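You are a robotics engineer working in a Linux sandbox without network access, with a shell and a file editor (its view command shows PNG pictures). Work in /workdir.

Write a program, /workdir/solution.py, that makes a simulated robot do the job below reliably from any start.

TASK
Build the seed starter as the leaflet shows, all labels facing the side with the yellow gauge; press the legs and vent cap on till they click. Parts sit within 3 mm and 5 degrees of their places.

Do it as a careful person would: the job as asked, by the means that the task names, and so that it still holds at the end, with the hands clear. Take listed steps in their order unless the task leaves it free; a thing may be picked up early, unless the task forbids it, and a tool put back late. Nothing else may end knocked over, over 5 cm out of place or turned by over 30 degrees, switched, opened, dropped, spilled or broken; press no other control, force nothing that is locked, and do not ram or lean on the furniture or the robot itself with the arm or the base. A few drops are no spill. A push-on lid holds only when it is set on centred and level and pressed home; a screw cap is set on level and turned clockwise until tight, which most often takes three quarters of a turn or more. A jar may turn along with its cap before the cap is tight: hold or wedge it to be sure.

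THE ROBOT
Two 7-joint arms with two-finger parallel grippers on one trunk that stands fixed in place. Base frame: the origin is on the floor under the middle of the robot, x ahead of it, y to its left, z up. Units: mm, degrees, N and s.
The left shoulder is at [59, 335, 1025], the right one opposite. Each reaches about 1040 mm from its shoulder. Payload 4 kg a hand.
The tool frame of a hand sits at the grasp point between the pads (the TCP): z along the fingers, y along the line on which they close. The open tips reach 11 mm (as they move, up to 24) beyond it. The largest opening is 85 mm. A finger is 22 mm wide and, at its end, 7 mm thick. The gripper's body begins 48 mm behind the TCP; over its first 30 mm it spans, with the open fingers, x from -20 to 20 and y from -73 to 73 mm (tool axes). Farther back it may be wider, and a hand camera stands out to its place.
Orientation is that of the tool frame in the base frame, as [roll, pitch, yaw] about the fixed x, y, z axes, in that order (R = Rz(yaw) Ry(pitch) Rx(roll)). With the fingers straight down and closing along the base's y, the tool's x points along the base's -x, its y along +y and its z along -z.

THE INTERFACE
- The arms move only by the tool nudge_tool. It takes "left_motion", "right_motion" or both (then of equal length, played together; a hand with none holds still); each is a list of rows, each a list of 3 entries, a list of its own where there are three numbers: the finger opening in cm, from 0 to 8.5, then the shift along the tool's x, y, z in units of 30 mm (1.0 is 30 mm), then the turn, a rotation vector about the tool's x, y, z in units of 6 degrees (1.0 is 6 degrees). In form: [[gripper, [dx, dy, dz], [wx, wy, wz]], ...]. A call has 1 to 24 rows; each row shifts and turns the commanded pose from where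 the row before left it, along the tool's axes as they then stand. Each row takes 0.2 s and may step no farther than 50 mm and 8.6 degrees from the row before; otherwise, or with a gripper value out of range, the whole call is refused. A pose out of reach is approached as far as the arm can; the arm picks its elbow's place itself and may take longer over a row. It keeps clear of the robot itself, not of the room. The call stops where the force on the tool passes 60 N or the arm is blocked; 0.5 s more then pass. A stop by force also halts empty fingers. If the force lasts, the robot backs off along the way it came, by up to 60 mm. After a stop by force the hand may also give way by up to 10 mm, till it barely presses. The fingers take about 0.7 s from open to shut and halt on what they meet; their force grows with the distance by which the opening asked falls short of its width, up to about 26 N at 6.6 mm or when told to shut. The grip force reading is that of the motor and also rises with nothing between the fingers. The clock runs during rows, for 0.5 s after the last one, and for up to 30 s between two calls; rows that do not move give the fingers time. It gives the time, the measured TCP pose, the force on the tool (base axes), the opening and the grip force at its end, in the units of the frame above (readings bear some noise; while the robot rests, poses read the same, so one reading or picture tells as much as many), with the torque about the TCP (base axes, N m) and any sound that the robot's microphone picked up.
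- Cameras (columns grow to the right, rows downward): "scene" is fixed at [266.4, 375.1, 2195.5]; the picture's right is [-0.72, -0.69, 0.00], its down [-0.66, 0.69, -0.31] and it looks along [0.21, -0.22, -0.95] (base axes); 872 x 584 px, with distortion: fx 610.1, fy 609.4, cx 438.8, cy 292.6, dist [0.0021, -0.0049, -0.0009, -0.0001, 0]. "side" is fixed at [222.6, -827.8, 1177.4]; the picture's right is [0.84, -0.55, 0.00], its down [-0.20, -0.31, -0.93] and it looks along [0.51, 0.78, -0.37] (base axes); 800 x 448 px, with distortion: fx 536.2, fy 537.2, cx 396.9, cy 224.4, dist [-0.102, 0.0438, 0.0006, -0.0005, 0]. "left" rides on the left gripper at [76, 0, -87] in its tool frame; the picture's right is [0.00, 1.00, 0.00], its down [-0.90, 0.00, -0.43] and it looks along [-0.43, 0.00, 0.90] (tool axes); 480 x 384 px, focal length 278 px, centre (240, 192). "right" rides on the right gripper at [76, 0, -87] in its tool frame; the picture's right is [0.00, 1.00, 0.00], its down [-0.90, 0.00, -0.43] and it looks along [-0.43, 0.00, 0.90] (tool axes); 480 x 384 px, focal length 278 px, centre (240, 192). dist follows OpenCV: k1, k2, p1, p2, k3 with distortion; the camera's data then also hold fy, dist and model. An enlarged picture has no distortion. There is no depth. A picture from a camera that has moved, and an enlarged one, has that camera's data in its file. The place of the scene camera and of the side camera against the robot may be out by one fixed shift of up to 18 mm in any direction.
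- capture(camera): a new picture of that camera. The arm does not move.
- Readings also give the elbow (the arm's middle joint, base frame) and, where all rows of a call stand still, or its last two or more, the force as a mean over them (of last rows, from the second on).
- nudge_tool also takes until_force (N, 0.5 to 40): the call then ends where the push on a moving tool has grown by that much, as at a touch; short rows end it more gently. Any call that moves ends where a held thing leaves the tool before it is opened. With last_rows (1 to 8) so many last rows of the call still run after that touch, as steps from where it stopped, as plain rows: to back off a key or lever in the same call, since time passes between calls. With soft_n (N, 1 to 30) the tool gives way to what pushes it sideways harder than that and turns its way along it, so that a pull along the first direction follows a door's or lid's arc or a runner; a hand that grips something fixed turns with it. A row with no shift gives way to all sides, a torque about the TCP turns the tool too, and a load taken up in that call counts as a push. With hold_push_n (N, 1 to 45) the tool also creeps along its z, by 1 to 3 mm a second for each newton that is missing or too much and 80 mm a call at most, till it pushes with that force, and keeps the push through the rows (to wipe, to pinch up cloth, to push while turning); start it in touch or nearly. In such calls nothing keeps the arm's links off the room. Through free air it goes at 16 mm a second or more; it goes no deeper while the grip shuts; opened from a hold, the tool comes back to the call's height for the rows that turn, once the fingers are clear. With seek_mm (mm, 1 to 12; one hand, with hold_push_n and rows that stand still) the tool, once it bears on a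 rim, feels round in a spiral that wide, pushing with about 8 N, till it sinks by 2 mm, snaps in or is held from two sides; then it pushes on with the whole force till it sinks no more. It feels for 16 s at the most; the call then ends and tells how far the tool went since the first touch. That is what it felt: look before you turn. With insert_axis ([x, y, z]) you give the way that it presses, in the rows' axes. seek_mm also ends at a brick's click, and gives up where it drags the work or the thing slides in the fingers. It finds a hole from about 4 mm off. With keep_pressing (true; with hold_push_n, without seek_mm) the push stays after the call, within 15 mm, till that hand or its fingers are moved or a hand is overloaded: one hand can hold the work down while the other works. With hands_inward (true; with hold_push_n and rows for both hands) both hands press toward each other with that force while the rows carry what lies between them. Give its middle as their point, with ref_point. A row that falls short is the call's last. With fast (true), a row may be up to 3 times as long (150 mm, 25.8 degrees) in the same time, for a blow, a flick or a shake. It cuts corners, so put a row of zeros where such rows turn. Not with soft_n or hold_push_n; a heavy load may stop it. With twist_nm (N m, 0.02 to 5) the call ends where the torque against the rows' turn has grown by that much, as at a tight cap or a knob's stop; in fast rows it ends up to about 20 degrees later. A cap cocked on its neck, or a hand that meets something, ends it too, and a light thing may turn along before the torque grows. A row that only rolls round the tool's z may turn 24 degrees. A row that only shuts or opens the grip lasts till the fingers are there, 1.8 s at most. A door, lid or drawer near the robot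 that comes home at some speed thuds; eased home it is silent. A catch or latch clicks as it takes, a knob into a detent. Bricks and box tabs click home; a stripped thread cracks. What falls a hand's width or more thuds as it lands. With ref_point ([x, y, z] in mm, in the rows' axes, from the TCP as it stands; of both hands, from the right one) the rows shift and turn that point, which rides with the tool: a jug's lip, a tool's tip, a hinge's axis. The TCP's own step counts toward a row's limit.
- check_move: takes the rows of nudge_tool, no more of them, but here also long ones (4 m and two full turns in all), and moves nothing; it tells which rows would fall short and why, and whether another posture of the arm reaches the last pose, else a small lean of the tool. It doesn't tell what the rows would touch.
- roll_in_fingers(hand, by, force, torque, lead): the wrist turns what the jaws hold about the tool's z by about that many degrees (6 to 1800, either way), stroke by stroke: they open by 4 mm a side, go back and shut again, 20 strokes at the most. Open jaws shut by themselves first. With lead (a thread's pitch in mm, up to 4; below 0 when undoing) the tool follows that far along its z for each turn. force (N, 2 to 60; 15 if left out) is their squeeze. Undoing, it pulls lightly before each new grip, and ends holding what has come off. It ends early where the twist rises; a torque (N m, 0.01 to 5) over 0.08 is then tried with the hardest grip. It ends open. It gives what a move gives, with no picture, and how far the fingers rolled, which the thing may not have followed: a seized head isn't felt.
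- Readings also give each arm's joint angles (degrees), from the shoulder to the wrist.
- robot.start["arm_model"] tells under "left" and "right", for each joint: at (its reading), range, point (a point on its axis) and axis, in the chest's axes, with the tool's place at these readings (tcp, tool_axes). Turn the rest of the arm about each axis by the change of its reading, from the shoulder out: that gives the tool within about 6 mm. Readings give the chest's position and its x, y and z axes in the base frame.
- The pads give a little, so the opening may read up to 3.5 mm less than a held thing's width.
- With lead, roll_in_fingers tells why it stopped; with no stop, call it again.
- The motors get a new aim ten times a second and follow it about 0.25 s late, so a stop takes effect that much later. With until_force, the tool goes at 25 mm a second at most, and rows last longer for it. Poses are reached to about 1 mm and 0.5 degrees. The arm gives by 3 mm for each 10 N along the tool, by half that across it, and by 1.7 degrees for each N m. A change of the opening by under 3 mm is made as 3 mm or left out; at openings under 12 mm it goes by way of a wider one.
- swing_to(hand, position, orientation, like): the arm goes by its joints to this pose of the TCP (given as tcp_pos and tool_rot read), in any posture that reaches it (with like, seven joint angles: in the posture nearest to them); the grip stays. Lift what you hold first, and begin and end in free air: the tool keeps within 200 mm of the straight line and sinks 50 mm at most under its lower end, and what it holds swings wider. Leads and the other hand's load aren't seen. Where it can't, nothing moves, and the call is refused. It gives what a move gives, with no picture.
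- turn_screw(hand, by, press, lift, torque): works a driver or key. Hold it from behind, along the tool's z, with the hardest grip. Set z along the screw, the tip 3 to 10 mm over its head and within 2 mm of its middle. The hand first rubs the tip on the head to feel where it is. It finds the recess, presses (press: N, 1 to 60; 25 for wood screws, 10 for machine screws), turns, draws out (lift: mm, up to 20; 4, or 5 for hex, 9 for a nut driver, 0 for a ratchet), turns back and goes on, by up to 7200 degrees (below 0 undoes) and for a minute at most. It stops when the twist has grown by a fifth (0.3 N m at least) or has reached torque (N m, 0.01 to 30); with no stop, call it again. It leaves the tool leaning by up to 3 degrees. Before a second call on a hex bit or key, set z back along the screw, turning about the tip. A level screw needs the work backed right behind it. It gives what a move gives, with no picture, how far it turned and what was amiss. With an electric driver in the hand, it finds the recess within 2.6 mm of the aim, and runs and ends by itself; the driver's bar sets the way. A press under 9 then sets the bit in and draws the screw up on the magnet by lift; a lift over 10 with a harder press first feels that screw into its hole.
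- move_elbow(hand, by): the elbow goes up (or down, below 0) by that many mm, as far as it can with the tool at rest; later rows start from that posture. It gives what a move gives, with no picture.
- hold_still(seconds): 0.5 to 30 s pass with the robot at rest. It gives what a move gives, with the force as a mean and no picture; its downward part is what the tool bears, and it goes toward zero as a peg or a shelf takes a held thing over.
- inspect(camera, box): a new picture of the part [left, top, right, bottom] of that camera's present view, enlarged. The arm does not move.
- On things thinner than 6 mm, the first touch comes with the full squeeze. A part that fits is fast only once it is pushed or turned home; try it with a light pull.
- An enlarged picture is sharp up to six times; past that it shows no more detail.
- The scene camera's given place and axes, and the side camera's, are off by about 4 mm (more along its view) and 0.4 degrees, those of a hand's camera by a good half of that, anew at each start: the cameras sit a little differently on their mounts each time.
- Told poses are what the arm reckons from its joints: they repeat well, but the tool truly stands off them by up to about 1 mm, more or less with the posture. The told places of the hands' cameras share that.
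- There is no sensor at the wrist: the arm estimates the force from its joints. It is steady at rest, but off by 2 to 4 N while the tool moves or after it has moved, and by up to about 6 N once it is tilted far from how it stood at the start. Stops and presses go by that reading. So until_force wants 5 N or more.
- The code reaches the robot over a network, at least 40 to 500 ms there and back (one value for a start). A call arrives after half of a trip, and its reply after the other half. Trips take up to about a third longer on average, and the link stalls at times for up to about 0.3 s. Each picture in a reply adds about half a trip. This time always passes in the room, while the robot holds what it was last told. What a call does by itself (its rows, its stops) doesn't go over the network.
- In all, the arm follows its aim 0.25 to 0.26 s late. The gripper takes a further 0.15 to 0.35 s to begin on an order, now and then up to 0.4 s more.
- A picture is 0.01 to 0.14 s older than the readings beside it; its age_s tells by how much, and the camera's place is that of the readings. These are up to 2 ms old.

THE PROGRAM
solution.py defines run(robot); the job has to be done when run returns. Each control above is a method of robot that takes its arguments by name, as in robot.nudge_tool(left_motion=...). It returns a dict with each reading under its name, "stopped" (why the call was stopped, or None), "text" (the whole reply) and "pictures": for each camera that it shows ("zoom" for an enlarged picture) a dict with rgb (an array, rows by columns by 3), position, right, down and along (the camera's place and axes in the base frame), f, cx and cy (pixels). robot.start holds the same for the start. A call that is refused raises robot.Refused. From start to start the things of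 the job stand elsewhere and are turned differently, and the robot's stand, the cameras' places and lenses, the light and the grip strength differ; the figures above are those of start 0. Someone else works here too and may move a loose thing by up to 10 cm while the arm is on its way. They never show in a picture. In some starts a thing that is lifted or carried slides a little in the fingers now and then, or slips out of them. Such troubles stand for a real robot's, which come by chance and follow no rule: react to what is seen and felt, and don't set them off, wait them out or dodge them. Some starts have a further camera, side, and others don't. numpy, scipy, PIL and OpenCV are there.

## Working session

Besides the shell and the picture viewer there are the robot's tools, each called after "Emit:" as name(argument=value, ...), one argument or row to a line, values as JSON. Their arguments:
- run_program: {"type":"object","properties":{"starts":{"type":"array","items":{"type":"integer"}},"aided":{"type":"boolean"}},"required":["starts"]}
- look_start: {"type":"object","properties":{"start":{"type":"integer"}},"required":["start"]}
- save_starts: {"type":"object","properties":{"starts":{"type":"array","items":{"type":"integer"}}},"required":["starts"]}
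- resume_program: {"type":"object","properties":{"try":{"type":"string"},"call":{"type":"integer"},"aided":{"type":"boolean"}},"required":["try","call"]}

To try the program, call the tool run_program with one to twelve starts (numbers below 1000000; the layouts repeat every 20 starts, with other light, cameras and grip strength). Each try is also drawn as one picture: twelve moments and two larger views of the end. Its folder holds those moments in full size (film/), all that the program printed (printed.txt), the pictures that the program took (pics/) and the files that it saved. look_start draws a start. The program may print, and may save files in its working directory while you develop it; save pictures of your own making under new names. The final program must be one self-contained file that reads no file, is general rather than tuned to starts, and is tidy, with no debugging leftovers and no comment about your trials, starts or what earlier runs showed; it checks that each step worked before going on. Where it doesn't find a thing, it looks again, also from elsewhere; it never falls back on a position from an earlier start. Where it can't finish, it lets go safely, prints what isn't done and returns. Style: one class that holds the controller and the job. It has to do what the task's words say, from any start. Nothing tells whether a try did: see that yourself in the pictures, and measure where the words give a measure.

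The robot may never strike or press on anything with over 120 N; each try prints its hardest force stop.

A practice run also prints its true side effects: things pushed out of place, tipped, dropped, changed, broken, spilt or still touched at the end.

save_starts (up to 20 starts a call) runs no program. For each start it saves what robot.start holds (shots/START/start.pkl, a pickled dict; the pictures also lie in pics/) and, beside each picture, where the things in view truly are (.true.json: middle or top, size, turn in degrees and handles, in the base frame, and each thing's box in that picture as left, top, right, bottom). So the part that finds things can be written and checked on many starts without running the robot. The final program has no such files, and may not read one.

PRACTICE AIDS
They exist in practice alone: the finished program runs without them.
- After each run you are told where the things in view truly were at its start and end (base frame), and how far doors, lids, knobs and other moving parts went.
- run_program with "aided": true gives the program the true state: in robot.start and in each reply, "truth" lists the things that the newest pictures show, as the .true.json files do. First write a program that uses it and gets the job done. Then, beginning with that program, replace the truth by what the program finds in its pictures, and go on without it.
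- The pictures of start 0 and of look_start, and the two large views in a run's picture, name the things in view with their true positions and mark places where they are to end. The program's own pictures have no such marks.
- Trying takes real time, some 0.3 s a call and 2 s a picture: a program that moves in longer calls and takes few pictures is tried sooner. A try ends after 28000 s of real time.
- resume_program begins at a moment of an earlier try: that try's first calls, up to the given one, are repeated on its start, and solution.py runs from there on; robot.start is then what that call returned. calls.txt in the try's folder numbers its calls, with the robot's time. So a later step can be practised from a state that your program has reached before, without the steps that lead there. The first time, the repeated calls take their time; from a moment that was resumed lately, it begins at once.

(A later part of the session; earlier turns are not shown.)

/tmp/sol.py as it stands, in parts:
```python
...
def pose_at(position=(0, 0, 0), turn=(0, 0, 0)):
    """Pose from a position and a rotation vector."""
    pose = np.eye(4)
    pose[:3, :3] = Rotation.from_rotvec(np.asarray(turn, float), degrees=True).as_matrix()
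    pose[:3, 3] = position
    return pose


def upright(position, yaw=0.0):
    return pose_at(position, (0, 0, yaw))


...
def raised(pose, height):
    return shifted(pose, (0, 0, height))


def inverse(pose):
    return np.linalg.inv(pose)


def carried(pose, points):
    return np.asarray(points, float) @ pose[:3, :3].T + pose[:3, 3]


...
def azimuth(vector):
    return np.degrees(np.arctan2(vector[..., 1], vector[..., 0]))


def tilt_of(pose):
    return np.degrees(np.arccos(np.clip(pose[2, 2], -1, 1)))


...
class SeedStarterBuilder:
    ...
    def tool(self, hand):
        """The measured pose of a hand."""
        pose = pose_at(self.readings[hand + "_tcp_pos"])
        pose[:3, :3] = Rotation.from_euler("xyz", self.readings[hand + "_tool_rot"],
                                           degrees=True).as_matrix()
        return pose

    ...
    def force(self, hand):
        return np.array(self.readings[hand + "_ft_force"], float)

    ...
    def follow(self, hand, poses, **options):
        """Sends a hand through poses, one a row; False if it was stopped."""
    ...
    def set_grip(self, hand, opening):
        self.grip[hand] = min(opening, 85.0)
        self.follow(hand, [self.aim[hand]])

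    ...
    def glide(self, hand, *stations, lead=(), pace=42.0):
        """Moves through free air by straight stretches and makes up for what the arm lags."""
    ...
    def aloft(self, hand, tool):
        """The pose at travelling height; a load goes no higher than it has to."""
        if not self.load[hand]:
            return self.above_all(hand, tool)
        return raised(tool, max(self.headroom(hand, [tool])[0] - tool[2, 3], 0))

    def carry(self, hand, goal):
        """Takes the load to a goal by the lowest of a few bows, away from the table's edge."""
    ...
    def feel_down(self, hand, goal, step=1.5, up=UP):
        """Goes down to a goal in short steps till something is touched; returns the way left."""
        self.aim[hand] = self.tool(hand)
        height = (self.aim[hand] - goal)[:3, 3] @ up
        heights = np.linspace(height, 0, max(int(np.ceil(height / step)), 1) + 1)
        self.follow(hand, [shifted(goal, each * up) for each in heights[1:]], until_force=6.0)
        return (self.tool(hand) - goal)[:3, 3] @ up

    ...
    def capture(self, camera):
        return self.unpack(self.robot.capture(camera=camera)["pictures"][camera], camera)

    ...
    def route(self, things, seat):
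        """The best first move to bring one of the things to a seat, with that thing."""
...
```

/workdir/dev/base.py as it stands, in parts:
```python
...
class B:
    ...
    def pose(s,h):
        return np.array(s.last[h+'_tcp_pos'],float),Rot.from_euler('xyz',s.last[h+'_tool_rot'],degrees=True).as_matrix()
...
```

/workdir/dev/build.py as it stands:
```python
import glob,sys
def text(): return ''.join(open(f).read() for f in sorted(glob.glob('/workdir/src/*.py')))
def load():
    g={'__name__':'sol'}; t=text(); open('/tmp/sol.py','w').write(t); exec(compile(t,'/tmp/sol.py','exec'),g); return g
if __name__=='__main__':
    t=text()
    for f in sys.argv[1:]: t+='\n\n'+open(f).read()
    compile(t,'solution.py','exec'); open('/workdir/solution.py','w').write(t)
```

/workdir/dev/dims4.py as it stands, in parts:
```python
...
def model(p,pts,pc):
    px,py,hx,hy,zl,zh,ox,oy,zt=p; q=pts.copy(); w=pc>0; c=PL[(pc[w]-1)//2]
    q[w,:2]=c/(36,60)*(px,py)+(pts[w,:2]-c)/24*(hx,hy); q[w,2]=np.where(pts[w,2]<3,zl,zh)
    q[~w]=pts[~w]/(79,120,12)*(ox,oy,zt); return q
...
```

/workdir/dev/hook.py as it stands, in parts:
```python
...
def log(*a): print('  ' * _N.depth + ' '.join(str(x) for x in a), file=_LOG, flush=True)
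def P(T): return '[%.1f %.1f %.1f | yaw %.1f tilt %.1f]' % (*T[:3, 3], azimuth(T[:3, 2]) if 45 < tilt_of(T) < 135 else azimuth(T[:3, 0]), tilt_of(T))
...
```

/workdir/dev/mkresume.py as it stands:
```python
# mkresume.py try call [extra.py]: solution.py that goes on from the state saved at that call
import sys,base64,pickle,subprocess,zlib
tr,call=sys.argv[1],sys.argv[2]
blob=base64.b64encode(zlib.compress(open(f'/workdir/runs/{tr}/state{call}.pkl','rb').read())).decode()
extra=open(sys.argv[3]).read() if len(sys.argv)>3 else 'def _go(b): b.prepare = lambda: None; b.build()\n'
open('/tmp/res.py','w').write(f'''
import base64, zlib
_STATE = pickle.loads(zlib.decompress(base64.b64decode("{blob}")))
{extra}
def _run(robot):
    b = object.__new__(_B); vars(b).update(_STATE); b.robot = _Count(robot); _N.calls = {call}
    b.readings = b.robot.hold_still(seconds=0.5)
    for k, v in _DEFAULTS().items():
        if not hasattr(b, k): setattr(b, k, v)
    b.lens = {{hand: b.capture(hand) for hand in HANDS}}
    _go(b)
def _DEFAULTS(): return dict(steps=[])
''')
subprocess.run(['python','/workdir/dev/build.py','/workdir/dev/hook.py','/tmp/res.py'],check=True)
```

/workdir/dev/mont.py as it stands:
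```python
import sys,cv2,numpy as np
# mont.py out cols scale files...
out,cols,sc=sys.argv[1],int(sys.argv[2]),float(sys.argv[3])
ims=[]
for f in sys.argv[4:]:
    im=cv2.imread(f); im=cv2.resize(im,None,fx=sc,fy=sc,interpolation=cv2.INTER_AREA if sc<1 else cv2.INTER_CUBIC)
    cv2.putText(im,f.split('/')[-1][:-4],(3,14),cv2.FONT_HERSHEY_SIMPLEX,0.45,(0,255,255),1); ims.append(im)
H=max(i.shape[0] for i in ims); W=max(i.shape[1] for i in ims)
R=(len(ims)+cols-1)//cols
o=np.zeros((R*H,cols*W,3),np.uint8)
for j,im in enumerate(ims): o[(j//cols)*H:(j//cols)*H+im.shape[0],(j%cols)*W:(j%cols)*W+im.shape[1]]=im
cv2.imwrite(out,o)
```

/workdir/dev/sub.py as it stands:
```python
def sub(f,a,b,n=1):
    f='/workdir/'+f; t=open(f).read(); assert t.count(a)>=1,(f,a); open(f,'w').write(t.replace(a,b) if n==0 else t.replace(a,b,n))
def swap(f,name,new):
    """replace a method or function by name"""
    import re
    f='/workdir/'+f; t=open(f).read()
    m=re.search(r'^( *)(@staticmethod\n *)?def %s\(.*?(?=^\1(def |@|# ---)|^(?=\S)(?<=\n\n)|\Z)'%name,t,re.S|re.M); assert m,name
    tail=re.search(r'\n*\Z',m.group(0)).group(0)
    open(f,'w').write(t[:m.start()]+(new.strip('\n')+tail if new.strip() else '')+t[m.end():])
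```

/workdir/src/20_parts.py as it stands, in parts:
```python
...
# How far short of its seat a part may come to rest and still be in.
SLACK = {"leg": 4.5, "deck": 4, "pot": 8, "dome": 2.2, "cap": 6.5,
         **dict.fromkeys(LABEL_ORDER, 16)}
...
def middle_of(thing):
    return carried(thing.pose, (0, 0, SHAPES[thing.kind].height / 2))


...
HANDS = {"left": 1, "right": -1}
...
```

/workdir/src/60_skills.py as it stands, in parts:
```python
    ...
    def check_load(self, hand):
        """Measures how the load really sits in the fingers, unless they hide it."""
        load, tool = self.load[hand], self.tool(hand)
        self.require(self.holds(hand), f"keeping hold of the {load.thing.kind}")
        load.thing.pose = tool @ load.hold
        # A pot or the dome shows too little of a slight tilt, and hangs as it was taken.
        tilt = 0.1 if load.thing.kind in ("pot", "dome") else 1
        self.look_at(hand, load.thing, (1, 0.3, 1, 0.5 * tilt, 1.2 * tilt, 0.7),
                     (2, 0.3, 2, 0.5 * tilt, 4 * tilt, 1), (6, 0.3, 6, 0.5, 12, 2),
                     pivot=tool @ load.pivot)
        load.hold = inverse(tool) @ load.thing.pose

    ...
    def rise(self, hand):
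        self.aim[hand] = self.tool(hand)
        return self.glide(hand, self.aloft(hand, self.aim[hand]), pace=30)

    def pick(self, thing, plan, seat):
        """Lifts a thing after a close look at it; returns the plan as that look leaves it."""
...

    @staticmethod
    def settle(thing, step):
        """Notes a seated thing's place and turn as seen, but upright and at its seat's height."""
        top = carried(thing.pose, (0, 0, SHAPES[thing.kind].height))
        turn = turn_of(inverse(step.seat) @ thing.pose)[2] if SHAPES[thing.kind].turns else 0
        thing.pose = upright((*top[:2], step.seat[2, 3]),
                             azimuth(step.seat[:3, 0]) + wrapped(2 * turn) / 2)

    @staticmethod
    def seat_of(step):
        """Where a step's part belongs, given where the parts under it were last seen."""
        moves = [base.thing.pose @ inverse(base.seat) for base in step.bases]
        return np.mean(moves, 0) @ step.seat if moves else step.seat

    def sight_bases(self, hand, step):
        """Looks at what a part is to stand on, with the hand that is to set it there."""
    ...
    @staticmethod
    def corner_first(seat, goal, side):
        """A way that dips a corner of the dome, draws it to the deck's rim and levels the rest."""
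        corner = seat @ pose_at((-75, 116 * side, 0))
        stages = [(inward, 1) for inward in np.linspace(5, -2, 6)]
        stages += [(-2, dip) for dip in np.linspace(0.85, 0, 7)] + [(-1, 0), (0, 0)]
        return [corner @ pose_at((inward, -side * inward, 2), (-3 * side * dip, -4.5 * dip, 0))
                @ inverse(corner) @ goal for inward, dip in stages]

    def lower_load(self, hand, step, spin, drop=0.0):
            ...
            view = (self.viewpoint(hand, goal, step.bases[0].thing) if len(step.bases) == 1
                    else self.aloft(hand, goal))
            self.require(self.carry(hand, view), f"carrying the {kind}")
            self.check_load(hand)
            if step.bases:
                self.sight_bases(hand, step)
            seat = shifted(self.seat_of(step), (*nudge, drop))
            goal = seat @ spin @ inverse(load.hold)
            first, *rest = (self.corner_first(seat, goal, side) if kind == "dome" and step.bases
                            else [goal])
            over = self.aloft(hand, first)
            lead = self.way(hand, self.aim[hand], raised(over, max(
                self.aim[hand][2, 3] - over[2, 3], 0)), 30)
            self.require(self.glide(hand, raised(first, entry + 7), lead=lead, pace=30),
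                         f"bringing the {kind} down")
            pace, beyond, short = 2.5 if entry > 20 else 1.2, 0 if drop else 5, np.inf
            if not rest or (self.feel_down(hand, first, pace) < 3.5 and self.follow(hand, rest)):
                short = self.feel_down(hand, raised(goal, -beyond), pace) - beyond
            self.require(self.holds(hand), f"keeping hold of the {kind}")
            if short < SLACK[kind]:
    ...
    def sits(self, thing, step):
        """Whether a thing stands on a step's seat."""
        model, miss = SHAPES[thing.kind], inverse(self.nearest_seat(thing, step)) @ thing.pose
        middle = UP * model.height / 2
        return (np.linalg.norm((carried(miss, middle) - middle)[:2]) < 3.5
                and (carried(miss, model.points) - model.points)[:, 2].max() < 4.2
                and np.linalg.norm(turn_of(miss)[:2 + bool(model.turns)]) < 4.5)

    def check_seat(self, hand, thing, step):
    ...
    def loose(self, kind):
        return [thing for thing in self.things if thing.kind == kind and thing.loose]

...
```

```bash
cd /workdir && grep -E "RESULT|TRUTH|FAIL|Trace|GLIDE" runs/017_start34/log.txt | sed 's/^ *//' | cut -c1-230
```

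```text
TRUTH [('deck', [667.0, -81.0, 791.0], 90.0, 0), ('dome', [667.0, -82.0, 922.0], -91.0, 0), (' leg', [616.0, 21.0, 769.0], 15.0, 0), (' leg', [716.0, -183.0, 769.0], -1.0, 0)] est [667.6 -81.3 922.5] [667.9 -81.3 868.0 | yaw -0.8 
RESULT (0, 0, 0) 1.2 0.2 [-0.  2. -4.] [-2. -1. -2.] [ 0.  0. -3.] [('deck', [667.0, -81.0, 791.0], 90.0, 0), ('dome', [668.0, -82.0, 845.0], -90.0, 0), (' leg', [616.0, 21.0, 769.0], 15.0, 0), (' leg', [716.0, -183.0, 769.0], -1.
TRUTH [('deck', [667.0, -81.0, 791.0], 90.0, 0), ('dome', [667.0, -81.0, 921.0], -90.0, 0), (' leg', [616.0, 21.0, 769.0], 15.0, 0), (' leg', [716.0, -183.0, 769.0], -1.0, 0)] est [666.8 -81.5 921.5] [666.9 -81.2 867.0 | yaw 0.0 t
RESULT (0, 0, 0) -1.6 -1.4 [-0.  0. -0.] [-2.  0.  6.] [-2. -2.  6.] [('deck', [667.0, -80.0, 791.0], 90.0, 0), ('dome', [668.0, -80.0, 845.0], -90.0, 0), (' leg', [616.0, 21.0, 769.0], 15.0, 0), (' leg', [716.0, -183.0, 769.0], -
TRUTH [('deck', [667.0, -80.0, 791.0], 90.0, 0), ('dome', [669.0, -79.0, 922.0], -90.0, 0), (' leg', [616.0, 21.0, 769.0], 15.0, 0), (' leg', [716.0, -183.0, 769.0], -1.0, 0)] est [669.1 -79.  922.9] [669.3 -78.8 868.4 | yaw 0.1 t
RESULT (3, 0, 0) 1.0 3.2 [-0.  0. -2.] [-1.  0.  1.] [-2.  2. -0.] [('deck', [667.0, -80.0, 791.0], 90.0, 0), ('dome', [672.0, -81.0, 848.0], -90.0, 3), (' leg', [616.0, 21.0, 769.0], 15.0, 0), (' leg', [716.0, -183.0, 769.0], -1.
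TRUTH [('deck', [667.0, -80.0, 791.0], 90.0, 0), ('dome', [672.0, -81.0, 921.0], -90.0, 2), (' leg', [616.0, 21.0, 769.0], 15.0, 0), (' leg', [716.0, -183.0, 769.0], -1.0, 0)] est [671.9 -80.6 922.3] [674.4 -80.7 867.8 | yaw 0.4 t
RESULT (-3, 0, 0) -0.4 -0.4 [ 2.  2. -4.] [ 2.  2. -3.] [ 0.  2. -3.] [('deck', [665.0, -81.0, 791.0], 90.0, 0), ('dome', [664.0, -82.0, 845.0], -90.0, 0), (' leg', [616.0, 21.0, 769.0], 15.0, 0), (' leg', [716.0, -183.0, 769.0], 
TRUTH [('deck', [665.0, -81.0, 791.0], 90.0, 0), ('dome', [663.0, -82.0, 921.0], -90.0, 0), (' leg', [616.0, 21.0, 769.0], 15.0, 0), (' leg', [716.0, -183.0, 769.0], -1.0, 0)] est [663.1 -82.3 922.2] [663.0 -82.7 867.7 | yaw -0.0 
RESULT (0, 3, 0) -0.6 1.2 [ 0. -0. -2.] [-1. -1.  4.] [-1.  2.  0.] [('deck', [666.0, -79.0, 791.0], 90.0, 0), ('dome', [667.0, -79.0, 848.0], -89.0, 3), (' leg', [615.0, 22.0, 769.0], 15.0, 0), (' leg', [715.0, -182.0, 769.0], -1
TRUTH [('deck', [666.0, -79.0, 791.0], 90.0, 0), ('dome', [668.0, -80.0, 924.0], -89.0, 3), (' leg', [615.0, 22.0, 769.0], 15.0, 0), (' leg', [715.0, -182.0, 769.0], -1.0, 0)] est [667.9 -79.8 925. ] [670.6 -80.3 870.5 | yaw 0.6 t
RESULT (0, -3, 0) 1.1 4.8 [ 0.  0. -3.] [-1.  2.  4.] [0. 2. 2.] [('deck', [665.0, -79.0, 791.0], 91.0, 0), ('dome', [665.0, -85.0, 850.0], -91.0, 2), (' leg', [615.0, 22.0, 769.0], 15.0, 0), (' leg', [715.0, -182.0, 769.0], -1.0,
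TRUTH [('deck', [665.0, -79.0, 791.0], 91.0, 0), ('dome', [666.0, -84.0, 922.0], -91.0, 2), (' leg', [615.0, 22.0, 769.0], 15.0, 0), (' leg', [715.0, -182.0, 769.0], -1.0, 0)] est [666.2 -82.9 922.2] [666.2 -82.8 867.7 | yaw 0.2 t
RESULT (0, 0, 0.8) 1.3 2.0 [ 1. -0. -2.] [-2.  1.  1.] [-2.  1. -2.] [('deck', [666.0, -79.0, 791.0], 90.0, 0), ('dome', [666.0, -82.0, 848.0], -90.0, 2), (' leg', [615.0, 22.0, 769.0], 15.0, 0), (' leg', [715.0, -182.0, 769.0], -
TRUTH [('deck', [666.0, -79.0, 791.0], 90.0, 0), ('dome', [666.0, -82.0, 923.0], -90.0, 2), (' leg', [615.0, 22.0, 769.0], 15.0, 0), (' leg', [715.0, -182.0, 769.0], -1.0, 0)] est [666.1 -80.5 922.7] [665.9 -80.5 868.2 | yaw 0.2 t
RESULT (0, 0, -0.8) -0.1 4.3 [ 0. -2. -2.] [-1.  4.  3.] [0. 2. 2.] [('deck', [665.0, -79.0, 791.0], 91.0, 0), ('dome', [664.0, -83.0, 850.0], -91.0, 2), (' leg', [615.0, 22.0, 769.0], 15.0, 0), (' leg', [715.0, -182.0, 769.0], 0.
TRUTH [('deck', [665.0, -79.0, 791.0], 91.0, 0), ('dome', [665.0, -83.0, 924.0], -91.0, 2), (' leg', [615.0, 22.0, 769.0], 15.0, 0), (' leg', [715.0, -182.0, 769.0], 0.0, 0)] est [665.2 -81.4 923.3] [664.9 -81.3 868.8 | yaw -0.4 t
RESULT (3, 3, 0) -0.8 -1.0 [-0.  2. -2.] [-0. -0.  0.] [-2.  1. -2.] [('deck', [666.0, -79.0, 791.0], 90.0, 1), ('dome', [668.0, -79.0, 845.0], -90.0, 1), (' leg', [615.0, 22.0, 769.0], 15.0, 0), (' leg', [716.0, -182.0, 769.0], 0
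TRUTH [('deck', [666.0, -79.0, 791.0], 90.0, 0), ('dome', [669.0, -79.0, 924.0], -90.0, 1), (' leg', [615.0, 22.0, 769.0], 15.0, 0), (' leg', [716.0, -182.0, 769.0], 0.0, 0)] est [670.2 -78.6 924.9] [670.3 -78.6 870.4 | yaw 0.1 ti
RESULT (3, -3, 0) 1.1 5.5 [-1.  2. -3.] [ 0.  1. -1.] [-1.  3.  2.] [('deck', [667.0, -79.0, 791.0], 90.0, 0), ('dome', [668.0, -85.0, 852.0], -90.0, 1), (' leg', [616.0, 22.0, 769.0], 15.0, 0), (' leg', [716.0, -182.0, 769.0], -1
TRUTH [('deck', [667.0, -79.0, 791.0], 90.0, 0), ('dome', [668.0, -85.0, 924.0], -90.0, 1), (' leg', [616.0, 22.0, 769.0], 15.0, 0), (' leg', [716.0, -182.0, 769.0], -1.0, 0)] est [668.9 -84.2 926.4] [669.5 -83.7 871.9 | yaw -0.1 
RESULT (-4, 4, 0) -0.2 2.7 [ 5. -2.  0.] [ 2. -1. -0.] [0. 0. 1.] [('deck', [663.0, -78.0, 791.0], 90.0, 0), ('dome', [662.0, -76.0, 845.0], -90.0, 0), (' leg', [614.0, 23.0, 769.0], 15.0, 0), (' leg', [714.0, -181.0, 769.0], -1.0
TRUTH [('deck', [663.0, -78.0, 791.0], 90.0, 0), ('dome', [661.0, -76.0, 919.0], -90.0, 1), (' leg', [614.0, 23.0, 769.0], 15.0, 0), (' leg', [714.0, -181.0, 769.0], -1.0, 0)] est [661.7 -75.7 920.7] [661.7 -75.4 866.2 | yaw -0.2 
RESULT (-4, -4, 0) 1.2 4.8 [ 0.  0. -0.] [-0.  1.  2.] [-0.  3.  3.] [('deck', [665.0, -81.0, 791.0], 89.0, 0), ('dome', [658.0, -83.0, 848.0], -91.0, 3), (' leg', [615.0, 22.0, 769.0], 15.0, 0), (' leg', [714.0, -182.0, 769.0], -
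TRUTH [('deck', [665.0, -81.0, 791.0], 89.0, 0), ('dome', [659.0, -82.0, 921.0], -91.0, 3), (' leg', [615.0, 22.0, 769.0], 15.0, 0), (' leg', [714.0, -182.0, 769.0], -1.0, 0)] est [661.1 -82.2 921.6] [661.1 -82.1 867.1 | yaw 0.8 t
RESULT (0, 0, 1.5) 0.8 3.4 [-0.  0. -3.] [1. 1. 1.] [ 1. -0.  1.] [('deck', [664.0, -80.0, 791.0], 90.0, 0), ('dome', [662.0, -81.0, 848.0], -90.0, 3), (' leg', [615.0, 22.0, 769.0], 15.0, 0), (' leg', [714.0, -182.0, 769.0], -1.0
TRUTH [('deck', [664.0, -80.0, 791.0], 90.0, 0), ('dome', [662.0, -80.0, 921.0], -90.0, 3), (' leg', [615.0, 22.0, 769.0], 15.0, 0), (' leg', [714.0, -182.0, 769.0], -1.0, 0)] est [664.4 -80.  921.4] [664.2 -80.1 866.9 | yaw 1.7 t
RESULT (0, 0, -1.5) 0.3 5.0 [ 2. -3. -2.] [-1.  2.  2.] [-2.  2.  3.] [('deck', [665.0, -79.0, 791.0], 89.0, 0), ('dome', [663.0, -82.0, 851.0], -93.0, 2), (' leg', [615.0, 23.0, 769.0], 14.0, 0), (' leg', [714.0, -182.0, 769.0], 
TRUTH [('deck', [665.0, -79.0, 791.0], 89.0, 0), ('dome', [663.0, -82.0, 922.0], -93.0, 2), (' leg', [615.0, 23.0, 769.0], 14.0, 0), (' leg', [714.0, -182.0, 769.0], -1.0, 0)] est [664.  -80.7 920.7] [663.9 -81.0 866.2 | yaw -1.8 
RESULT (0, 0, 0) -0.2 4.3 [-0.  2. -0.] [-0.  2.  2.] [0. 1. 2.] [('deck', [664.0, -78.0, 791.0], 89.0, 0), ('dome', [663.0, -81.0, 850.0], -92.0, 2), (' leg', [615.0, 23.0, 769.0], 14.0, 0), (' leg', [714.0, -182.0, 769.0], -1.0,
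```

```bash
cd /workdir && cat > /tmp/e3.py <<'E'
import sys; sys.path.insert(0,'/workdir/dev')
from sub import *
S='src/60_skills.py'
swap(S,'corner_first','''
    @staticmethod
    def corner_first(seat, goal, side):
        """A way that dips a corner of the dome, draws it to the deck's rim and levels the rest."""
        corner = seat @ pose_at((-75, 116 * side, 0))
        stages = [(inward, 1) for inward in np.linspace(6.5, -4, 8)]
        stages += [(-4, dip) for dip in np.linspace(0.875, 0, 8)] + [(-3, 0), (-2, 0)]
        return [corner @ pose_at((inward, -side * inward, 1), (-3 * side * dip, -4.5 * dip, 0))
                @ inverse(corner) @ goal for inward, dip in stages]
''')
sub(S,'''        # A pot or the dome shows too little of a slight tilt, and hangs as it was taken.
        tilt = 0.1 if load.thing.kind in ("pot", "dome") else 1
''','''        # A pot shows too little of a slight tilt, and hangs as it was taken.
        tilt = 0.1 if load.thing.kind == "pot" else 1
''')
sub(S,'''            first, *rest = (self.corner_first(seat, goal, side) if kind == "dome" and step.bases
                            else [goal])
''','''            first, *rest = (self.corner_first(seat, goal, side) if kind == "dome" and step.bases
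                            else [goal])
            goal = raised(rest[-1], -1) if rest else goal
''')
E
python /tmp/e3.py
cat > dev/x_dome.py <<'E'
def _go(b):
    step = [s for s in b.steps if s.kind == 'dome'][0]
    thing = b.loose('dome')[0]; step.seat = raised(step.seat, 1)
    def T():
        tr = _N.truth or []; tr = tr.get('things', []) if isinstance(tr, dict) else tr
        return ' '.join('%s %d %d %d y%d t%d' % (t['name'][-4:], *t['centre'], t['yaw'], t['tilt']) for t in tr if t['name'] in ('humidity dome', 'pot deck'))
    plan, _ = b.route([thing], b.seat_of(step)); seat = b.seat_of(step)
    plan = b.pick(thing, plan, seat); hand = plan.hand; spin = inverse(seat) @ plan.seat
    load = b.load[hand]
    b.carry(hand, b.aloft(hand, b.seat_of(step) @ spin @ inverse(load.hold)))
    for err in [(0,0,0),(3,0,0),(-3,0,0),(0,3,0),(0,-3,0),(0,0,.8),(0,0,-.8),(3,3,0),(3,-3,0),(-3,3,0),(-3,-3,0),(0,0,1.5),(0,0,-1.5),(0,0,0)]:
      side = HANDS[hand]
      for again in range(4):
        ex, ey, ew = (0, 0, 0) if again else err
        b.check_load(hand); b.sight_bases(hand, step)
        log('TRUTH', T(), 'est', middle_of(thing).round(1), '%.1f t%.1f' % (azimuth(thing.pose[:3, 0]), tilt_of(thing.pose)), P(step.bases[0].thing.pose))
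        seat = b.seat_of(step) @ upright((ex, ey, 0), ew); goal = seat @ spin @ inverse(load.hold)
        first, *rest = b.corner_first(seat, goal, side); goal = raised(rest[-1], -1); side = -side
        b.glide(hand, raised(first, 69), pace=30)
        s1 = b.feel_down(hand, first, 2.5); F = []
        if s1 < 3.5:
            for a, c in ((0, 7), (7, 15), (15, 17)): b.follow(hand, rest[a:c]); F.append(b.force(hand).round(0))
            s2 = b.feel_down(hand, raised(goal, -5), 2.5) - 5
        else: s2 = 99
        if s2 < 1.5: b.set_grip(hand, 42)
        b.capture(hand)
        log('RESULT', (ex, ey, ew), '%.1f %.1f' % (s1, s2), *F, T())
        if s2 < 1.5:
            b.follow(hand, [raised(b.tool(hand), 0)]); b.set_grip(hand, 0); load.hold = inverse(b.tool(hand)) @ b.seat_of(step) @ spin
            load.hold = load.hold @ pose_at(-inverse(load.hold)[:3, :3] @ (0, (load.hold @ (0, 0, 96, 1))[1], 0))
        b.rise(hand)
        if s2 < 1.5: break
E
python dev/mkresume.py 016_start34 522 dev/x_dome.py
```

```text
(no output)
```

Emit:
resume_program(
  try="016_start34",
  call=522,
  aided=true,
)

```text
start 34: the program ran to its end; ended at 1582 s after 361 calls; force stops 0; side effects: starter dome is still touched; picture: runs/018_start34/film.png
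truly, at the start (base frame, mm): pot deck middle [773.0, -480.0, 760.0], turned -77.0 degrees; sown pot middle [580.0, 378.0, 770.0], turned 83.0 degrees; sown pot middle [497.0, 33.0, 770.0], turned 42.0 degrees; sown pot middle [520.0, 132.0, 770.0], turned -179.0 degrees; sown pot middle [598.0, 126.0, 770.0], turned -162.0 degrees; sown pot middle [559.0, 218.0, 770.0], turned -110.0 degrees; sown pot middle [833.0, 66.0, 770.0], turned -125.0 degrees; red pot label middle [603.0, -438.0, 786.0], turned -93.0 degrees; yellow pot label middle [610.0, -324.0, 786.0], turned -93.0 degrees; blue pot label middle [605.0, -400.0, 786.0], turned -93.0 degrees; red pot label middle [608.0, -362.0, 786.0], turned -93.0 degrees; yellow pot label middle [601.0, -476.0, 786.0], turned -93.0 degrees; blue pot label middle [599.0, -513.0, 786.0], turned -93.0 degrees; humidity dome middle [779.0, 275.0, 794.0], turned -53.0 degrees; deck leg middle [813.0, -63.0, 748.0], turned -160.0 degrees; deck leg middle [500.0, -236.0, 748.0], turned 4.0 degrees
truly, at the end (base frame, mm): pot deck middle [663.0, -82.0, 791.0], turned 90.0 degrees; sown pot middle [627.0, -141.0, 774.0], turned -90.0 degrees; sown pot middle [699.0, -141.0, 774.0], turned 90.0 degrees; sown pot middle [626.0, -22.0, 774.0], turned -91.0 degrees; sown pot middle [698.0, -82.0, 774.0], turned -91.0 degrees; sown pot middle [627.0, -82.0, 774.0], turned 88.0 degrees; sown pot middle [698.0, -22.0, 774.0], turned -90.0 degrees; red pot label middle [626.0, -22.0, 812.0], turned -94.0 degrees; yellow pot label middle [698.0, -84.0, 812.0], turned -91.0 degrees; blue pot label middle [698.0, -142.0, 812.0], turned -90.0 degrees; red pot label middle [698.0, -24.0, 812.0], turned -90.0 degrees; yellow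 pot label middle [626.0, -82.0, 812.0], turned -90.0 degrees; blue pot label middle [626.0, -141.0, 812.0], turned -90.0 degrees; humidity dome middle [663.0, -82.0, 920.0], turned -90.0 degrees; deck leg middle [614.0, 21.0, 769.0], turned 15.0 degrees; deck leg middle [713.0, -183.0, 769.0], turned -1.0 degrees
```

```bash
cd /workdir && grep -E "RESULT|TRUTH|FAIL|Trace|GLIDE" runs/018_start34/log.txt | sed 's/^ *//' | cut -c1-170
```

```text
TRUTH deck 667 -81 791 y90 t0 dome 668 -83 923 y-91 t1 est [667.8 -82.8 924.1] -1.3 t0.6 [666.6 -81.5 784.5 | yaw -0.0 tilt 0.0]
RESULT (0, 0, 0) -1.0 0.5 [ 2.  0. -1.] [1. 0. 0.] [-1.  2. -3.] deck 664 -80 791 y90 t0 dome 665 -80 845 y-90 t0
TRUTH deck 664 -80 791 y90 t0 dome 665 -79 921 y-90 t0 est [664.9 -79.1 922.2] -0.5 t0.2 [665.0 -81.0 784.5 | yaw 0.0 tilt 0.0]
RESULT (3, 0, 0) 0.6 -0.6 [ 0. -0. -2.] [ 1.  1. -3.] [ 2.  0. -4.] deck 665 -80 791 y91 t0 dome 667 -80 845 y-89 t0
TRUTH deck 665 -80 791 y91 t0 dome 667 -79 921 y-89 t0 est [666.5 -78.7 921.8] -0.4 t0.2 [665.4 -80.9 784.5 | yaw 0.1 tilt 0.0]
RESULT (-3, 0, 0) 1.1 -0.8 [ 2. -1. -3.] [ 2.  0. -1.] [ 0.  2. -1.] deck 663 -80 791 y90 t0 dome 662 -79 845 y-89 t0
TRUTH deck 663 -80 791 y90 t0 dome 662 -80 921 y-90 t0 est [662.4 -80.  921.9] -0.1 t0.5 [664.5 -80.7 784.5 | yaw 0.2 tilt 0.0]
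RESULT (0, 3, 0) 0.7 4.0 [ 2. -3. -2.] [-1.  3.  4.] [-2.  1.  2.] deck 663 -79 791 y90 t0 dome 663 -75 849 y-89 t2
TRUTH deck 663 -79 791 y90 t0 dome 664 -75 922 y-89 t2 est [663.5 -74.2 922.8] 0.5 t2.3 [664.1 -79.6 784.5 | yaw 0.2 tilt 0.0]
RESULT (0, 0, 0) -1.7 1.8 [ 3.  4. -0.] [-1.  3.  5.] [-1.  1.  4.] deck 663 -81 791 y90 t0 dome 661 -80 848 y-89 t3
TRUTH deck 663 -81 791 y90 t0 dome 661 -80 923 y-89 t3 est [661.9 -79.9 924. ] 1.0 t1.5 [663.8 -81.4 784.5 | yaw -0.1 tilt 0.0]
RESULT (0, 0, 0) 0.2 6.5 [-1.  2. -3.] [-0.  4.  4.] [-2.  3.  5.] deck 663 -81 791 y90 t0 dome 661 -79 852 y-90 t3
TRUTH deck 663 -81 791 y90 t0 dome 661 -78 922 y-90 t3 est [662.  -77.6 922.8] -0.6 t3.4 [663.8 -81.4 784.5 | yaw -0.1 tilt 0.0]
RESULT (0, 0, 0) -0.2 2.9 [ 1.  4. -1.] [-3.  1.  6.] [-3. -1.  6.] deck 663 -82 791 y90 t0 dome 663 -84 848 y-90 t2
TRUTH deck 663 -82 791 y90 t0 dome 663 -83 922 y-90 t1 est [663.4 -82.8 923.2] -0.4 t1.3 [663.7 -81.7 784.5 | yaw -0.1 tilt 0.0]
RESULT (0, -3, 0) 2.0 0.2 [ 1.  1. -3.] [-1.  2. -3.] [ 1.  1. -2.] deck 663 -82 791 y90 t0 dome 662 -83 845 y-90 t0
TRUTH deck 663 -82 791 y90 t0 dome 662 -84 921 y-90 t0 est [662.1 -84.5 922. ] -0.1 t0.6 [663.5 -82.0 784.5 | yaw -0.0 tilt 0.0]
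RESULT (0, 0, 0.8) 0.3 -0.1 [ 0. -2. -1.] [ 1. -2. -0.] [-0.  0. -2.] deck 663 -81 791 y90 t0 dome 662 -82 845 y-89 t0
TRUTH deck 663 -81 791 y90 t0 dome 663 -82 920 y-89 t0 est [662.7 -81.4 921.1] 0.1 t0.2 [663.5 -81.8 784.5 | yaw -0.0 tilt 0.0]
RESULT (0, 0, -0.8) 0.4 -0.2 [-0. -2. -3.] [ 2. -2. -1.] [ 0.  1. -3.] deck 663 -80 791 y90 t0 dome 662 -80 845 y-90 t0
TRUTH deck 663 -80 791 y90 t0 dome 661 -80 921 y-90 t0 est [661.4 -80.6 922.7] -0.6 t0.3 [663.5 -81.5 784.5 | yaw -0.0 tilt 0.0]
RESULT (3, 3, 0) 5.3 99.0 deck 662 -80 791 y90 t0 dome 669 -82 862 y-89 t3
TRUTH deck 662 -80 791 y90 t0 dome 668 -82 930 y-89 t3 est [667.5 -82.  931.3] 0.6 t3.5 [663.4 -81.4 784.5 | yaw -0.1 tilt 0.0]
RESULT (0, 0, 0) -0.6 -0.0 [ 1.  4. -2.] [ 3.  3. -2.] [-0.  0. -1.] deck 662 -83 791 y90 t0 dome 661 -83 845 y-90 t0
TRUTH deck 662 -83 791 y90 t0 dome 661 -83 921 y-90 t0 est [661.4 -82.6 922.2] -0.4 t0.7 [663.5 -81.7 784.5 | yaw -0.1 tilt 0.0]
RESULT (3, -3, 0) 1.0 3.6 [ 1.  1. -3.] [-1.  1.  2.] [-2.  0.  2.] deck 664 -83 791 y90 t0 dome 664 -82 848 y-89 t2
TRUTH deck 664 -82 791 y90 t0 dome 665 -82 921 y-89 t2 est [665.1 -81.6 922.5] 0.2 t1.5 [663.8 -81.7 784.5 | yaw -0.1 tilt 0.0]
RESULT (0, 0, 0) -0.6 4.6 [ 2.  4. -1.] [2. 4. 1.] [-0.  2.  1.] deck 662 -83 791 y90 t0 dome 662 -84 849 y-90 t2
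TRUTH deck 662 -83 791 y90 t0 dome 661 -83 921 y-90 t2 est [660.9 -83.2 922.7] -0.4 t1.2 [663.7 -81.7 784.5 | yaw -0.1 tilt 0.0]
RESULT (0, 0, 0) 0.2 -0.2 [ 0. -0. -4.] [ 1.  1. -1.] [ 0.  1. -1.] deck 663 -81 791 y90 t0 dome 663 -80 845 y-89 t0
TRUTH deck 663 -81 791 y90 t0 dome 663 -80 919 y-89 t0 est [663.3 -80.  921. ] 0.2 t0.7 [663.6 -81.8 784.5 | yaw -0.1 tilt 0.0]
RESULT (-3, 3, 0) -0.2 0.2 [ 4. -2.  0.] [ 2. -1.  1.] [2. 0. 0.] deck 662 -81 791 y90 t0 dome 661 -79 845 y-90 t0
TRUTH deck 662 -81 791 y90 t0 dome 661 -80 920 y-90 t0 est [661.  -80.3 921.6] -0.2 t1.1 [663.6 -81.8 784.5 | yaw -0.1 tilt 0.0]
RESULT (-3, -3, 0) -0.8 -0.4 [ 2. -0. -1.] [3. 2. 1.] [ 2.  5. -0.] deck 662 -81 791 y90 t0 dome 661 -82 845 y-90 t0
TRUTH deck 662 -83 791 y90 t0 dome 662 -85 921 y-89 t1 est [661.2 -84.2 922. ] 0.1 t0.9 [663.5 -81.7 784.5 | yaw -0.0 tilt 0.0]
RESULT (0, 0, 1.5) 0.4 5.2 [ 2. -1.  0.] [-0.  2.  3.] [0. 2. 3.] deck 663 -82 791 y90 t0 dome 660 -80 851 y-88 t3
TRUTH deck 663 -82 791 y90 t0 dome 660 -79 922 y-88 t3 est [659.6 -79.4 922.5] 2.0 t3.1 [663.5 -81.9 784.5 | yaw -0.1 tilt 0.0]
RESULT (0, 0, 0) 0.2 6.3 [ 0.  0. -0.] [-2.  2.  6.] [-3.  1.  6.] deck 663 -83 791 y90 t0 dome 661 -85 852 y-90 t3
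TRUTH deck 663 -83 791 y90 t0 dome 661 -85 923 y-90 t3 est [661.8 -85.4 922.6] 0.6 t2.1 [663.4 -81.8 784.5 | yaw -0.0 tilt 0.0]
RESULT (0, 0, 0) -0.8 4.5 [ 1. -0. -3.] [0. 1. 4.] [-0.  2.  1.] deck 663 -81 791 y90 t0 dome 660 -80 852 y-90 t3
TRUTH deck 663 -81 791 y90 t0 dome 660 -80 923 y-90 t3 est [660.5 -80.9 921.8] 0.6 t1.6 [663.3 -82.0 784.5 | yaw -0.1 tilt 0.0]
RESULT (0, 0, 0) -0.2 4.2 [-1.  2.  1.] [-2.  2.  5.] [ 0. -1.  4.] deck 663 -83 791 y90 t0 dome 661 -85 851 y-91 t1
TRUTH deck 663 -83 791 y90 t0 dome 662 -85 923 y-91 t1 est [662.3 -86.  923. ] -0.7 t1.3 [663.3 -82.2 784.5 | yaw -0.1 tilt 0.0]
RESULT (0, 0, -1.5) 0.8 4.3 [ 2. -2. -1.] [-1.  3.  1.] [-2.  3.  1.] deck 664 -81 791 y89 t0 dome 661 -81 850 y-92 t1
TRUTH deck 664 -81 791 y89 t0 dome 662 -81 923 y-92 t1 est [662.1 -81.5 923.3] -2.6 t1.2 [663.6 -82.0 784.5 | yaw -0.1 tilt 0.0]
RESULT (0, 0, 0) 0.4 0.1 [ 0.  4. -1.] [-0.  4. -1.] [-1.  4. -1.] deck 662 -83 791 y90 t0 dome 661 -84 845 y-90 t0
TRUTH deck 662 -83 791 y90 t0 dome 662 -84 920 y-90 t0 est [661.6 -84.4 921.6] -0.3 t0.8 [663.4 -82.1 784.5 | yaw -0.1 tilt 0.0]
RESULT (0, 0, 0) -0.4 6.0 [-1. -0. -2.] [1. 1. 4.] [-2.  3.  6.] deck 662 -80 791 y90 t1 dome 661 -80 851 y-89 t2
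TRUTH deck 663 -80 791 y90 t0 dome 661 -80 921 y-89 t3 est [661.2 -80.4 922.2] 0.4 t2.4 [663.5 -81.1 784.5 | yaw -0.1 tilt 0.0]
RESULT (0, 0, 0) -1.0 5.0 [ 2.  4. -2.] [2. 5. 2.] [1. 3. 2.] deck 662 -83 791 y90 t0 dome 660 -84 850 y-90 t2
TRUTH deck 662 -82 791 y90 t0 dome 660 -84 922 y-90 t1 est [660.  -84.6 922.4] -0.3 t0.7 [663.4 -81.9 784.5 | yaw -0.1 tilt 0.0]
RESULT (0, 0, 0) -1.4 3.1 [ 0. -0. -2.] [1. 5. 5.] [-1.  4.  6.] deck 663 -80 791 y90 t0 dome 663 -79 848 y-89 t2
TRUTH deck 663 -80 791 y90 t0 dome 662 -79 921 y-89 t2 est [661.5 -79.2 919.1] 0.6 t1.7 [663.7 -80.8 784.5 | yaw -0.1 tilt 0.0]
RESULT (0, 0, 0) -0.4 -2.0 [ 3.  2. -2.] [ 0.  2. -2.] [-2.  0. -2.] deck 663 -82 791 y90 t0 dome 662 -83 844 y-90 t0
```

```bash
cd /workdir && cat > /tmp/e4.py <<'E'
import sys; sys.path.insert(0,'/workdir/dev')
from sub import *
S='src/60_skills.py'
swap(S,'corner_first','''
    @staticmethod
    def corner_first(seat, goal, side):
        """The dome's way into the deck's rim: a corner, then the near edge, then all the rest."""
        corner = seat @ pose_at((-75, 116 * side, 0))
        # How far the corner is drawn in along x and y, and how far the dome is tipped towards it.
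        stages = [(4.5, 6, 3, 4.5), (4.5, -3, 3, 4.5), (4.5, -3, 0, 4.5), (4.5, 0, 0, 4.5),
                  (-4, 0, 0, 4.5), (-4, 0, 0, 0), (-1.5, 0, 0, 0)]
        return [corner @ pose_at((x, -side * y, 1), (-side * roll, -pitch, 0))
                @ inverse(corner) @ goal for pair in zip(stages, stages[1:])
                for x, y, roll, pitch in np.linspace(*pair, 6)]
''')
sub('dev/x_dome.py','((0, 7), (7, 15), (15, 17))','((0, 12), (12, 24), (24, 36))')
E
python /tmp/e4.py; python dev/mkresume.py 016_start34 522 dev/x_dome.py
```

```text
(no output)
```

Emit:
resume_program(
  try="016_start34",
  call=522,
  aided=true,
)

```text
start 34: the program ran to its end; ended at 1490 s after 259 calls; force stops 0; side effects: starter dome is still touched; picture: runs/019_start34/film.png
truly, at the start (base frame, mm): pot deck middle [773.0, -480.0, 760.0], turned -77.0 degrees; sown pot middle [580.0, 378.0, 770.0], turned 83.0 degrees; sown pot middle [497.0, 33.0, 770.0], turned 42.0 degrees; sown pot middle [520.0, 132.0, 770.0], turned -179.0 degrees; sown pot middle [598.0, 126.0, 770.0], turned -162.0 degrees; sown pot middle [559.0, 218.0, 770.0], turned -110.0 degrees; sown pot middle [833.0, 66.0, 770.0], turned -125.0 degrees; red pot label middle [603.0, -438.0, 786.0], turned -93.0 degrees; yellow pot label middle [610.0, -324.0, 786.0], turned -93.0 degrees; blue pot label middle [605.0, -400.0, 786.0], turned -93.0 degrees; red pot label middle [608.0, -362.0, 786.0], turned -93.0 degrees; yellow pot label middle [601.0, -476.0, 786.0], turned -93.0 degrees; blue pot label middle [599.0, -513.0, 786.0], turned -93.0 degrees; humidity dome middle [779.0, 275.0, 794.0], turned -53.0 degrees; deck leg middle [813.0, -63.0, 748.0], turned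 -160.0 degrees; deck leg middle [500.0, -236.0, 748.0], turned 4.0 degrees
truly, at the end (base frame, mm): pot deck middle [663.0, -80.0, 791.0], turned 90.0 degrees; sown pot middle [627.0, -139.0, 774.0], turned -90.0 degrees; sown pot middle [698.0, -139.0, 774.0], turned 90.0 degrees; sown pot middle [627.0, -19.0, 774.0], turned -90.0 degrees; sown pot middle [698.0, -79.0, 774.0], turned -90.0 degrees; sown pot middle [627.0, -79.0, 774.0], turned 90.0 degrees; sown pot middle [698.0, -19.0, 774.0], turned -90.0 degrees; red pot label middle [627.0, -18.0, 812.0], turned -90.0 degrees; yellow pot label middle [698.0, -79.0, 812.0], turned -90.0 degrees; blue pot label middle [698.0, -139.0, 812.0], turned -90.0 degrees; red pot label middle [698.0, -20.0, 812.0], turned -90.0 degrees; yellow pot label middle [627.0, -78.0, 812.0], turned -91.0 degrees; blue pot label middle [627.0, -140.0, 812.0], turned -90.0 degrees; humidity dome middle [662.0, -79.0, 921.0], turned -90.0 degrees; deck leg middle [614.0, 23.0, 769.0], turned 15.0 degrees; deck leg middle [713.0, -181.0, 769.0], turned -1.0 degrees
```

```bash
cd /workdir && grep -E "RESULT|FAIL|Trace|GLIDE" runs/019_start34/log.txt | sed 's/^ *//' | cut -c1-170
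```

```text
RESULT (0, 0, 0) 0.4 -0.3 [ 2.  0. -3.] [ 2.  1. -2.] [-1. -1. -1.] deck 666 -80 791 y90 t0 dome 666 -82 845 y-90 t0
RESULT (3, 0, 0) -1.5 -0.7 [ 0.  1. -2.] [ 0.  0. -4.] [-1.  0. -3.] deck 667 -82 791 y90 t0 dome 668 -81 845 y-90 t0
RESULT (-3, 0, 0) 0.8 -0.7 [ 1.  1. -2.] [ 4.  3. -3.] [ 1. -0. -2.] deck 664 -82 791 y90 t0 dome 663 -81 845 y-90 t0
RESULT (0, 3, 0) -1.3 -0.4 [ 0.  1. -2.] [ 3.  2. -0.] [-0.  2. -2.] deck 663 -81 791 y90 t0 dome 663 -80 845 y-90 t0
RESULT (0, -3, 0) 1.0 2.3 [1. 0. 1.] [ 4.  1. -0.] [-2.  3.  2.] deck 663 -80 791 y90 t0 dome 664 -85 848 y-91 t2
RESULT (0, 0, 0) 0.5 -0.6 [ 0.  3. -1.] [ 2.  2. -4.] [-0.  0. -3.] deck 663 -82 791 y90 t0 dome 662 -81 845 y-90 t0
RESULT (0, 0, 0.8) -0.9 -0.4 [ 1.  2. -1.] [ 3.  3. -3.] [ 0.  0. -2.] deck 663 -81 791 y90 t0 dome 663 -82 845 y-90 t0
RESULT (0, 0, -0.8) -0.5 -0.0 [ 0. -0. -1.] [ 2.  2. -1.] [ 1.  1. -3.] deck 663 -82 791 y90 t0 dome 663 -82 845 y-90 t0
RESULT (3, 3, 0) 0.3 -0.3 [ 1. -0. -3.] [ 1.  1. -1.] [ 0.  0. -3.] deck 665 -79 791 y90 t0 dome 666 -78 845 y-90 t0
RESULT (3, -3, 0) 0.7 3.0 [ 1.  0. -4.] [3. 2. 0.] [-0.  0.  1.] deck 663 -80 791 y90 t0 dome 664 -82 848 y-90 t3
RESULT (0, 0, 0) 0.0 -0.2 [ 0. -1. -2.] [ 0.  1. -4.] [ 1.  2. -3.] deck 663 -79 791 y90 t0 dome 663 -80 845 y-90 t0
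RESULT (-3, 3, 0) -0.9 -0.2 [ 1. -2. -1.] [ 3.  2. -1.] [ 3.  2. -1.] deck 662 -78 791 y90 t0 dome 661 -77 845 y-90 t0
RESULT (-3, -3, 0) 1.0 7.0 [-1.  0. -3.] [ 1.  2. -2.] [-1.  0.  4.] deck 663 -79 791 y90 t0 dome 659 -83 852 y-91 t2
RESULT (0, 0, 0) 0.7 0.4 [ 1.  2. -3.] [ 0.  1. -2.] [-1.  1. -3.] deck 663 -80 791 y90 t0 dome 663 -79 845 y-90 t0
RESULT (0, 0, 1.5) -2.8 5.9 [2. 3. 0.] [2. 3. 2.] [-1.  0.  5.] deck 663 -78 791 y90 t0 dome 661 -77 851 y-88 t3
RESULT (0, 0, 0) -0.4 0.2 [-0.  2. -2.] [ 3.  1. -1.] [ 2. -0.  2.] deck 663 -80 791 y90 t0 dome 662 -79 845 y-90 t0
RESULT (0, 0, -1.5) -0.4 -0.6 [-0.  0. -2.] [ 3.  2. -1.] [ 2.  1. -1.] deck 663 -80 791 y90 t0 dome 663 -80 845 y-91 t0
RESULT (0, 0, 0) -0.4 -0.1 [-0.  2. -2.] [ 1.  2. -3.] [ 2.  1. -3.] deck 662 -80 791 y90 t0 dome 663 -79 845 y-90 t0
```

```bash
cd /workdir && cat > /tmp/e5.py <<'E'
import sys; sys.path.insert(0,'/workdir/dev')
from sub import *
S='src/60_skills.py'
sub(S,'''        stages = [(4.5, 6, 3, 4.5), (4.5, -3, 3, 4.5), (4.5, -3, 0, 4.5), (4.5, 0, 0, 4.5),
                  (-4, 0, 0, 4.5), (-4, 0, 0, 0), (-1.5, 0, 0, 0)]''','''        stages = [(4.5, 6, 3, 4.5), (4.5, -2, 3, 4.5), (4.5, -2, 0, 4.5), (4.5, 0, 0, 4.5),
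                  (-3.5, 0, 0, 4.5), (-3.5, 0, 0, 0), (0, 0, 0, 0)]''')
sub(S,'''            goal = raised(rest[-1], -1) if rest else goal
''','')
sub('src/20_parts.py','"dome": 2.2','"dome": 1.5')
sub(S,'''                and (carried(miss, model.points) - model.points)[:, 2].max() < 4.2
''','''                and (carried(miss, model.points) - model.points)[:, 2].max()
                < (3.2 if thing.kind == "dome" else 4.2)
''')
E
python /tmp/e5.py
ls runs/016_start34/id*.pkl; grep -n "IDENT" runs/016_start34/log.txt | head -20; python dev/mont.py /tmp/m.png 1 0.8 $(ls runs/016_start34/id*.jpg | tail -3)
```

```text
runs/016_start34/id1030.pkl
runs/016_start34/id1203.pkl
runs/016_start34/id1215.pkl
runs/016_start34/id1225.pkl
runs/016_start34/id1237.pkl
runs/016_start34/id598.pkl
runs/016_start34/id680.pkl
runs/016_start34/id763.pkl
runs/016_start34/id843.pkl
603:    IDENT dome @598 None
710:    IDENT dome @680 None
817:    IDENT dome @763 None
920:    IDENT dome @843 None
1140:    IDENT cap @1030 None
1321:    IDENT cap @1203 ('[679.2 -95.5 886.8 | yaw 165.0 tilt 10.4]', 1.0)
1332:    IDENT cap @1215 None
1340:    IDENT cap @1225 None
1351:    IDENT cap @1237 None
```

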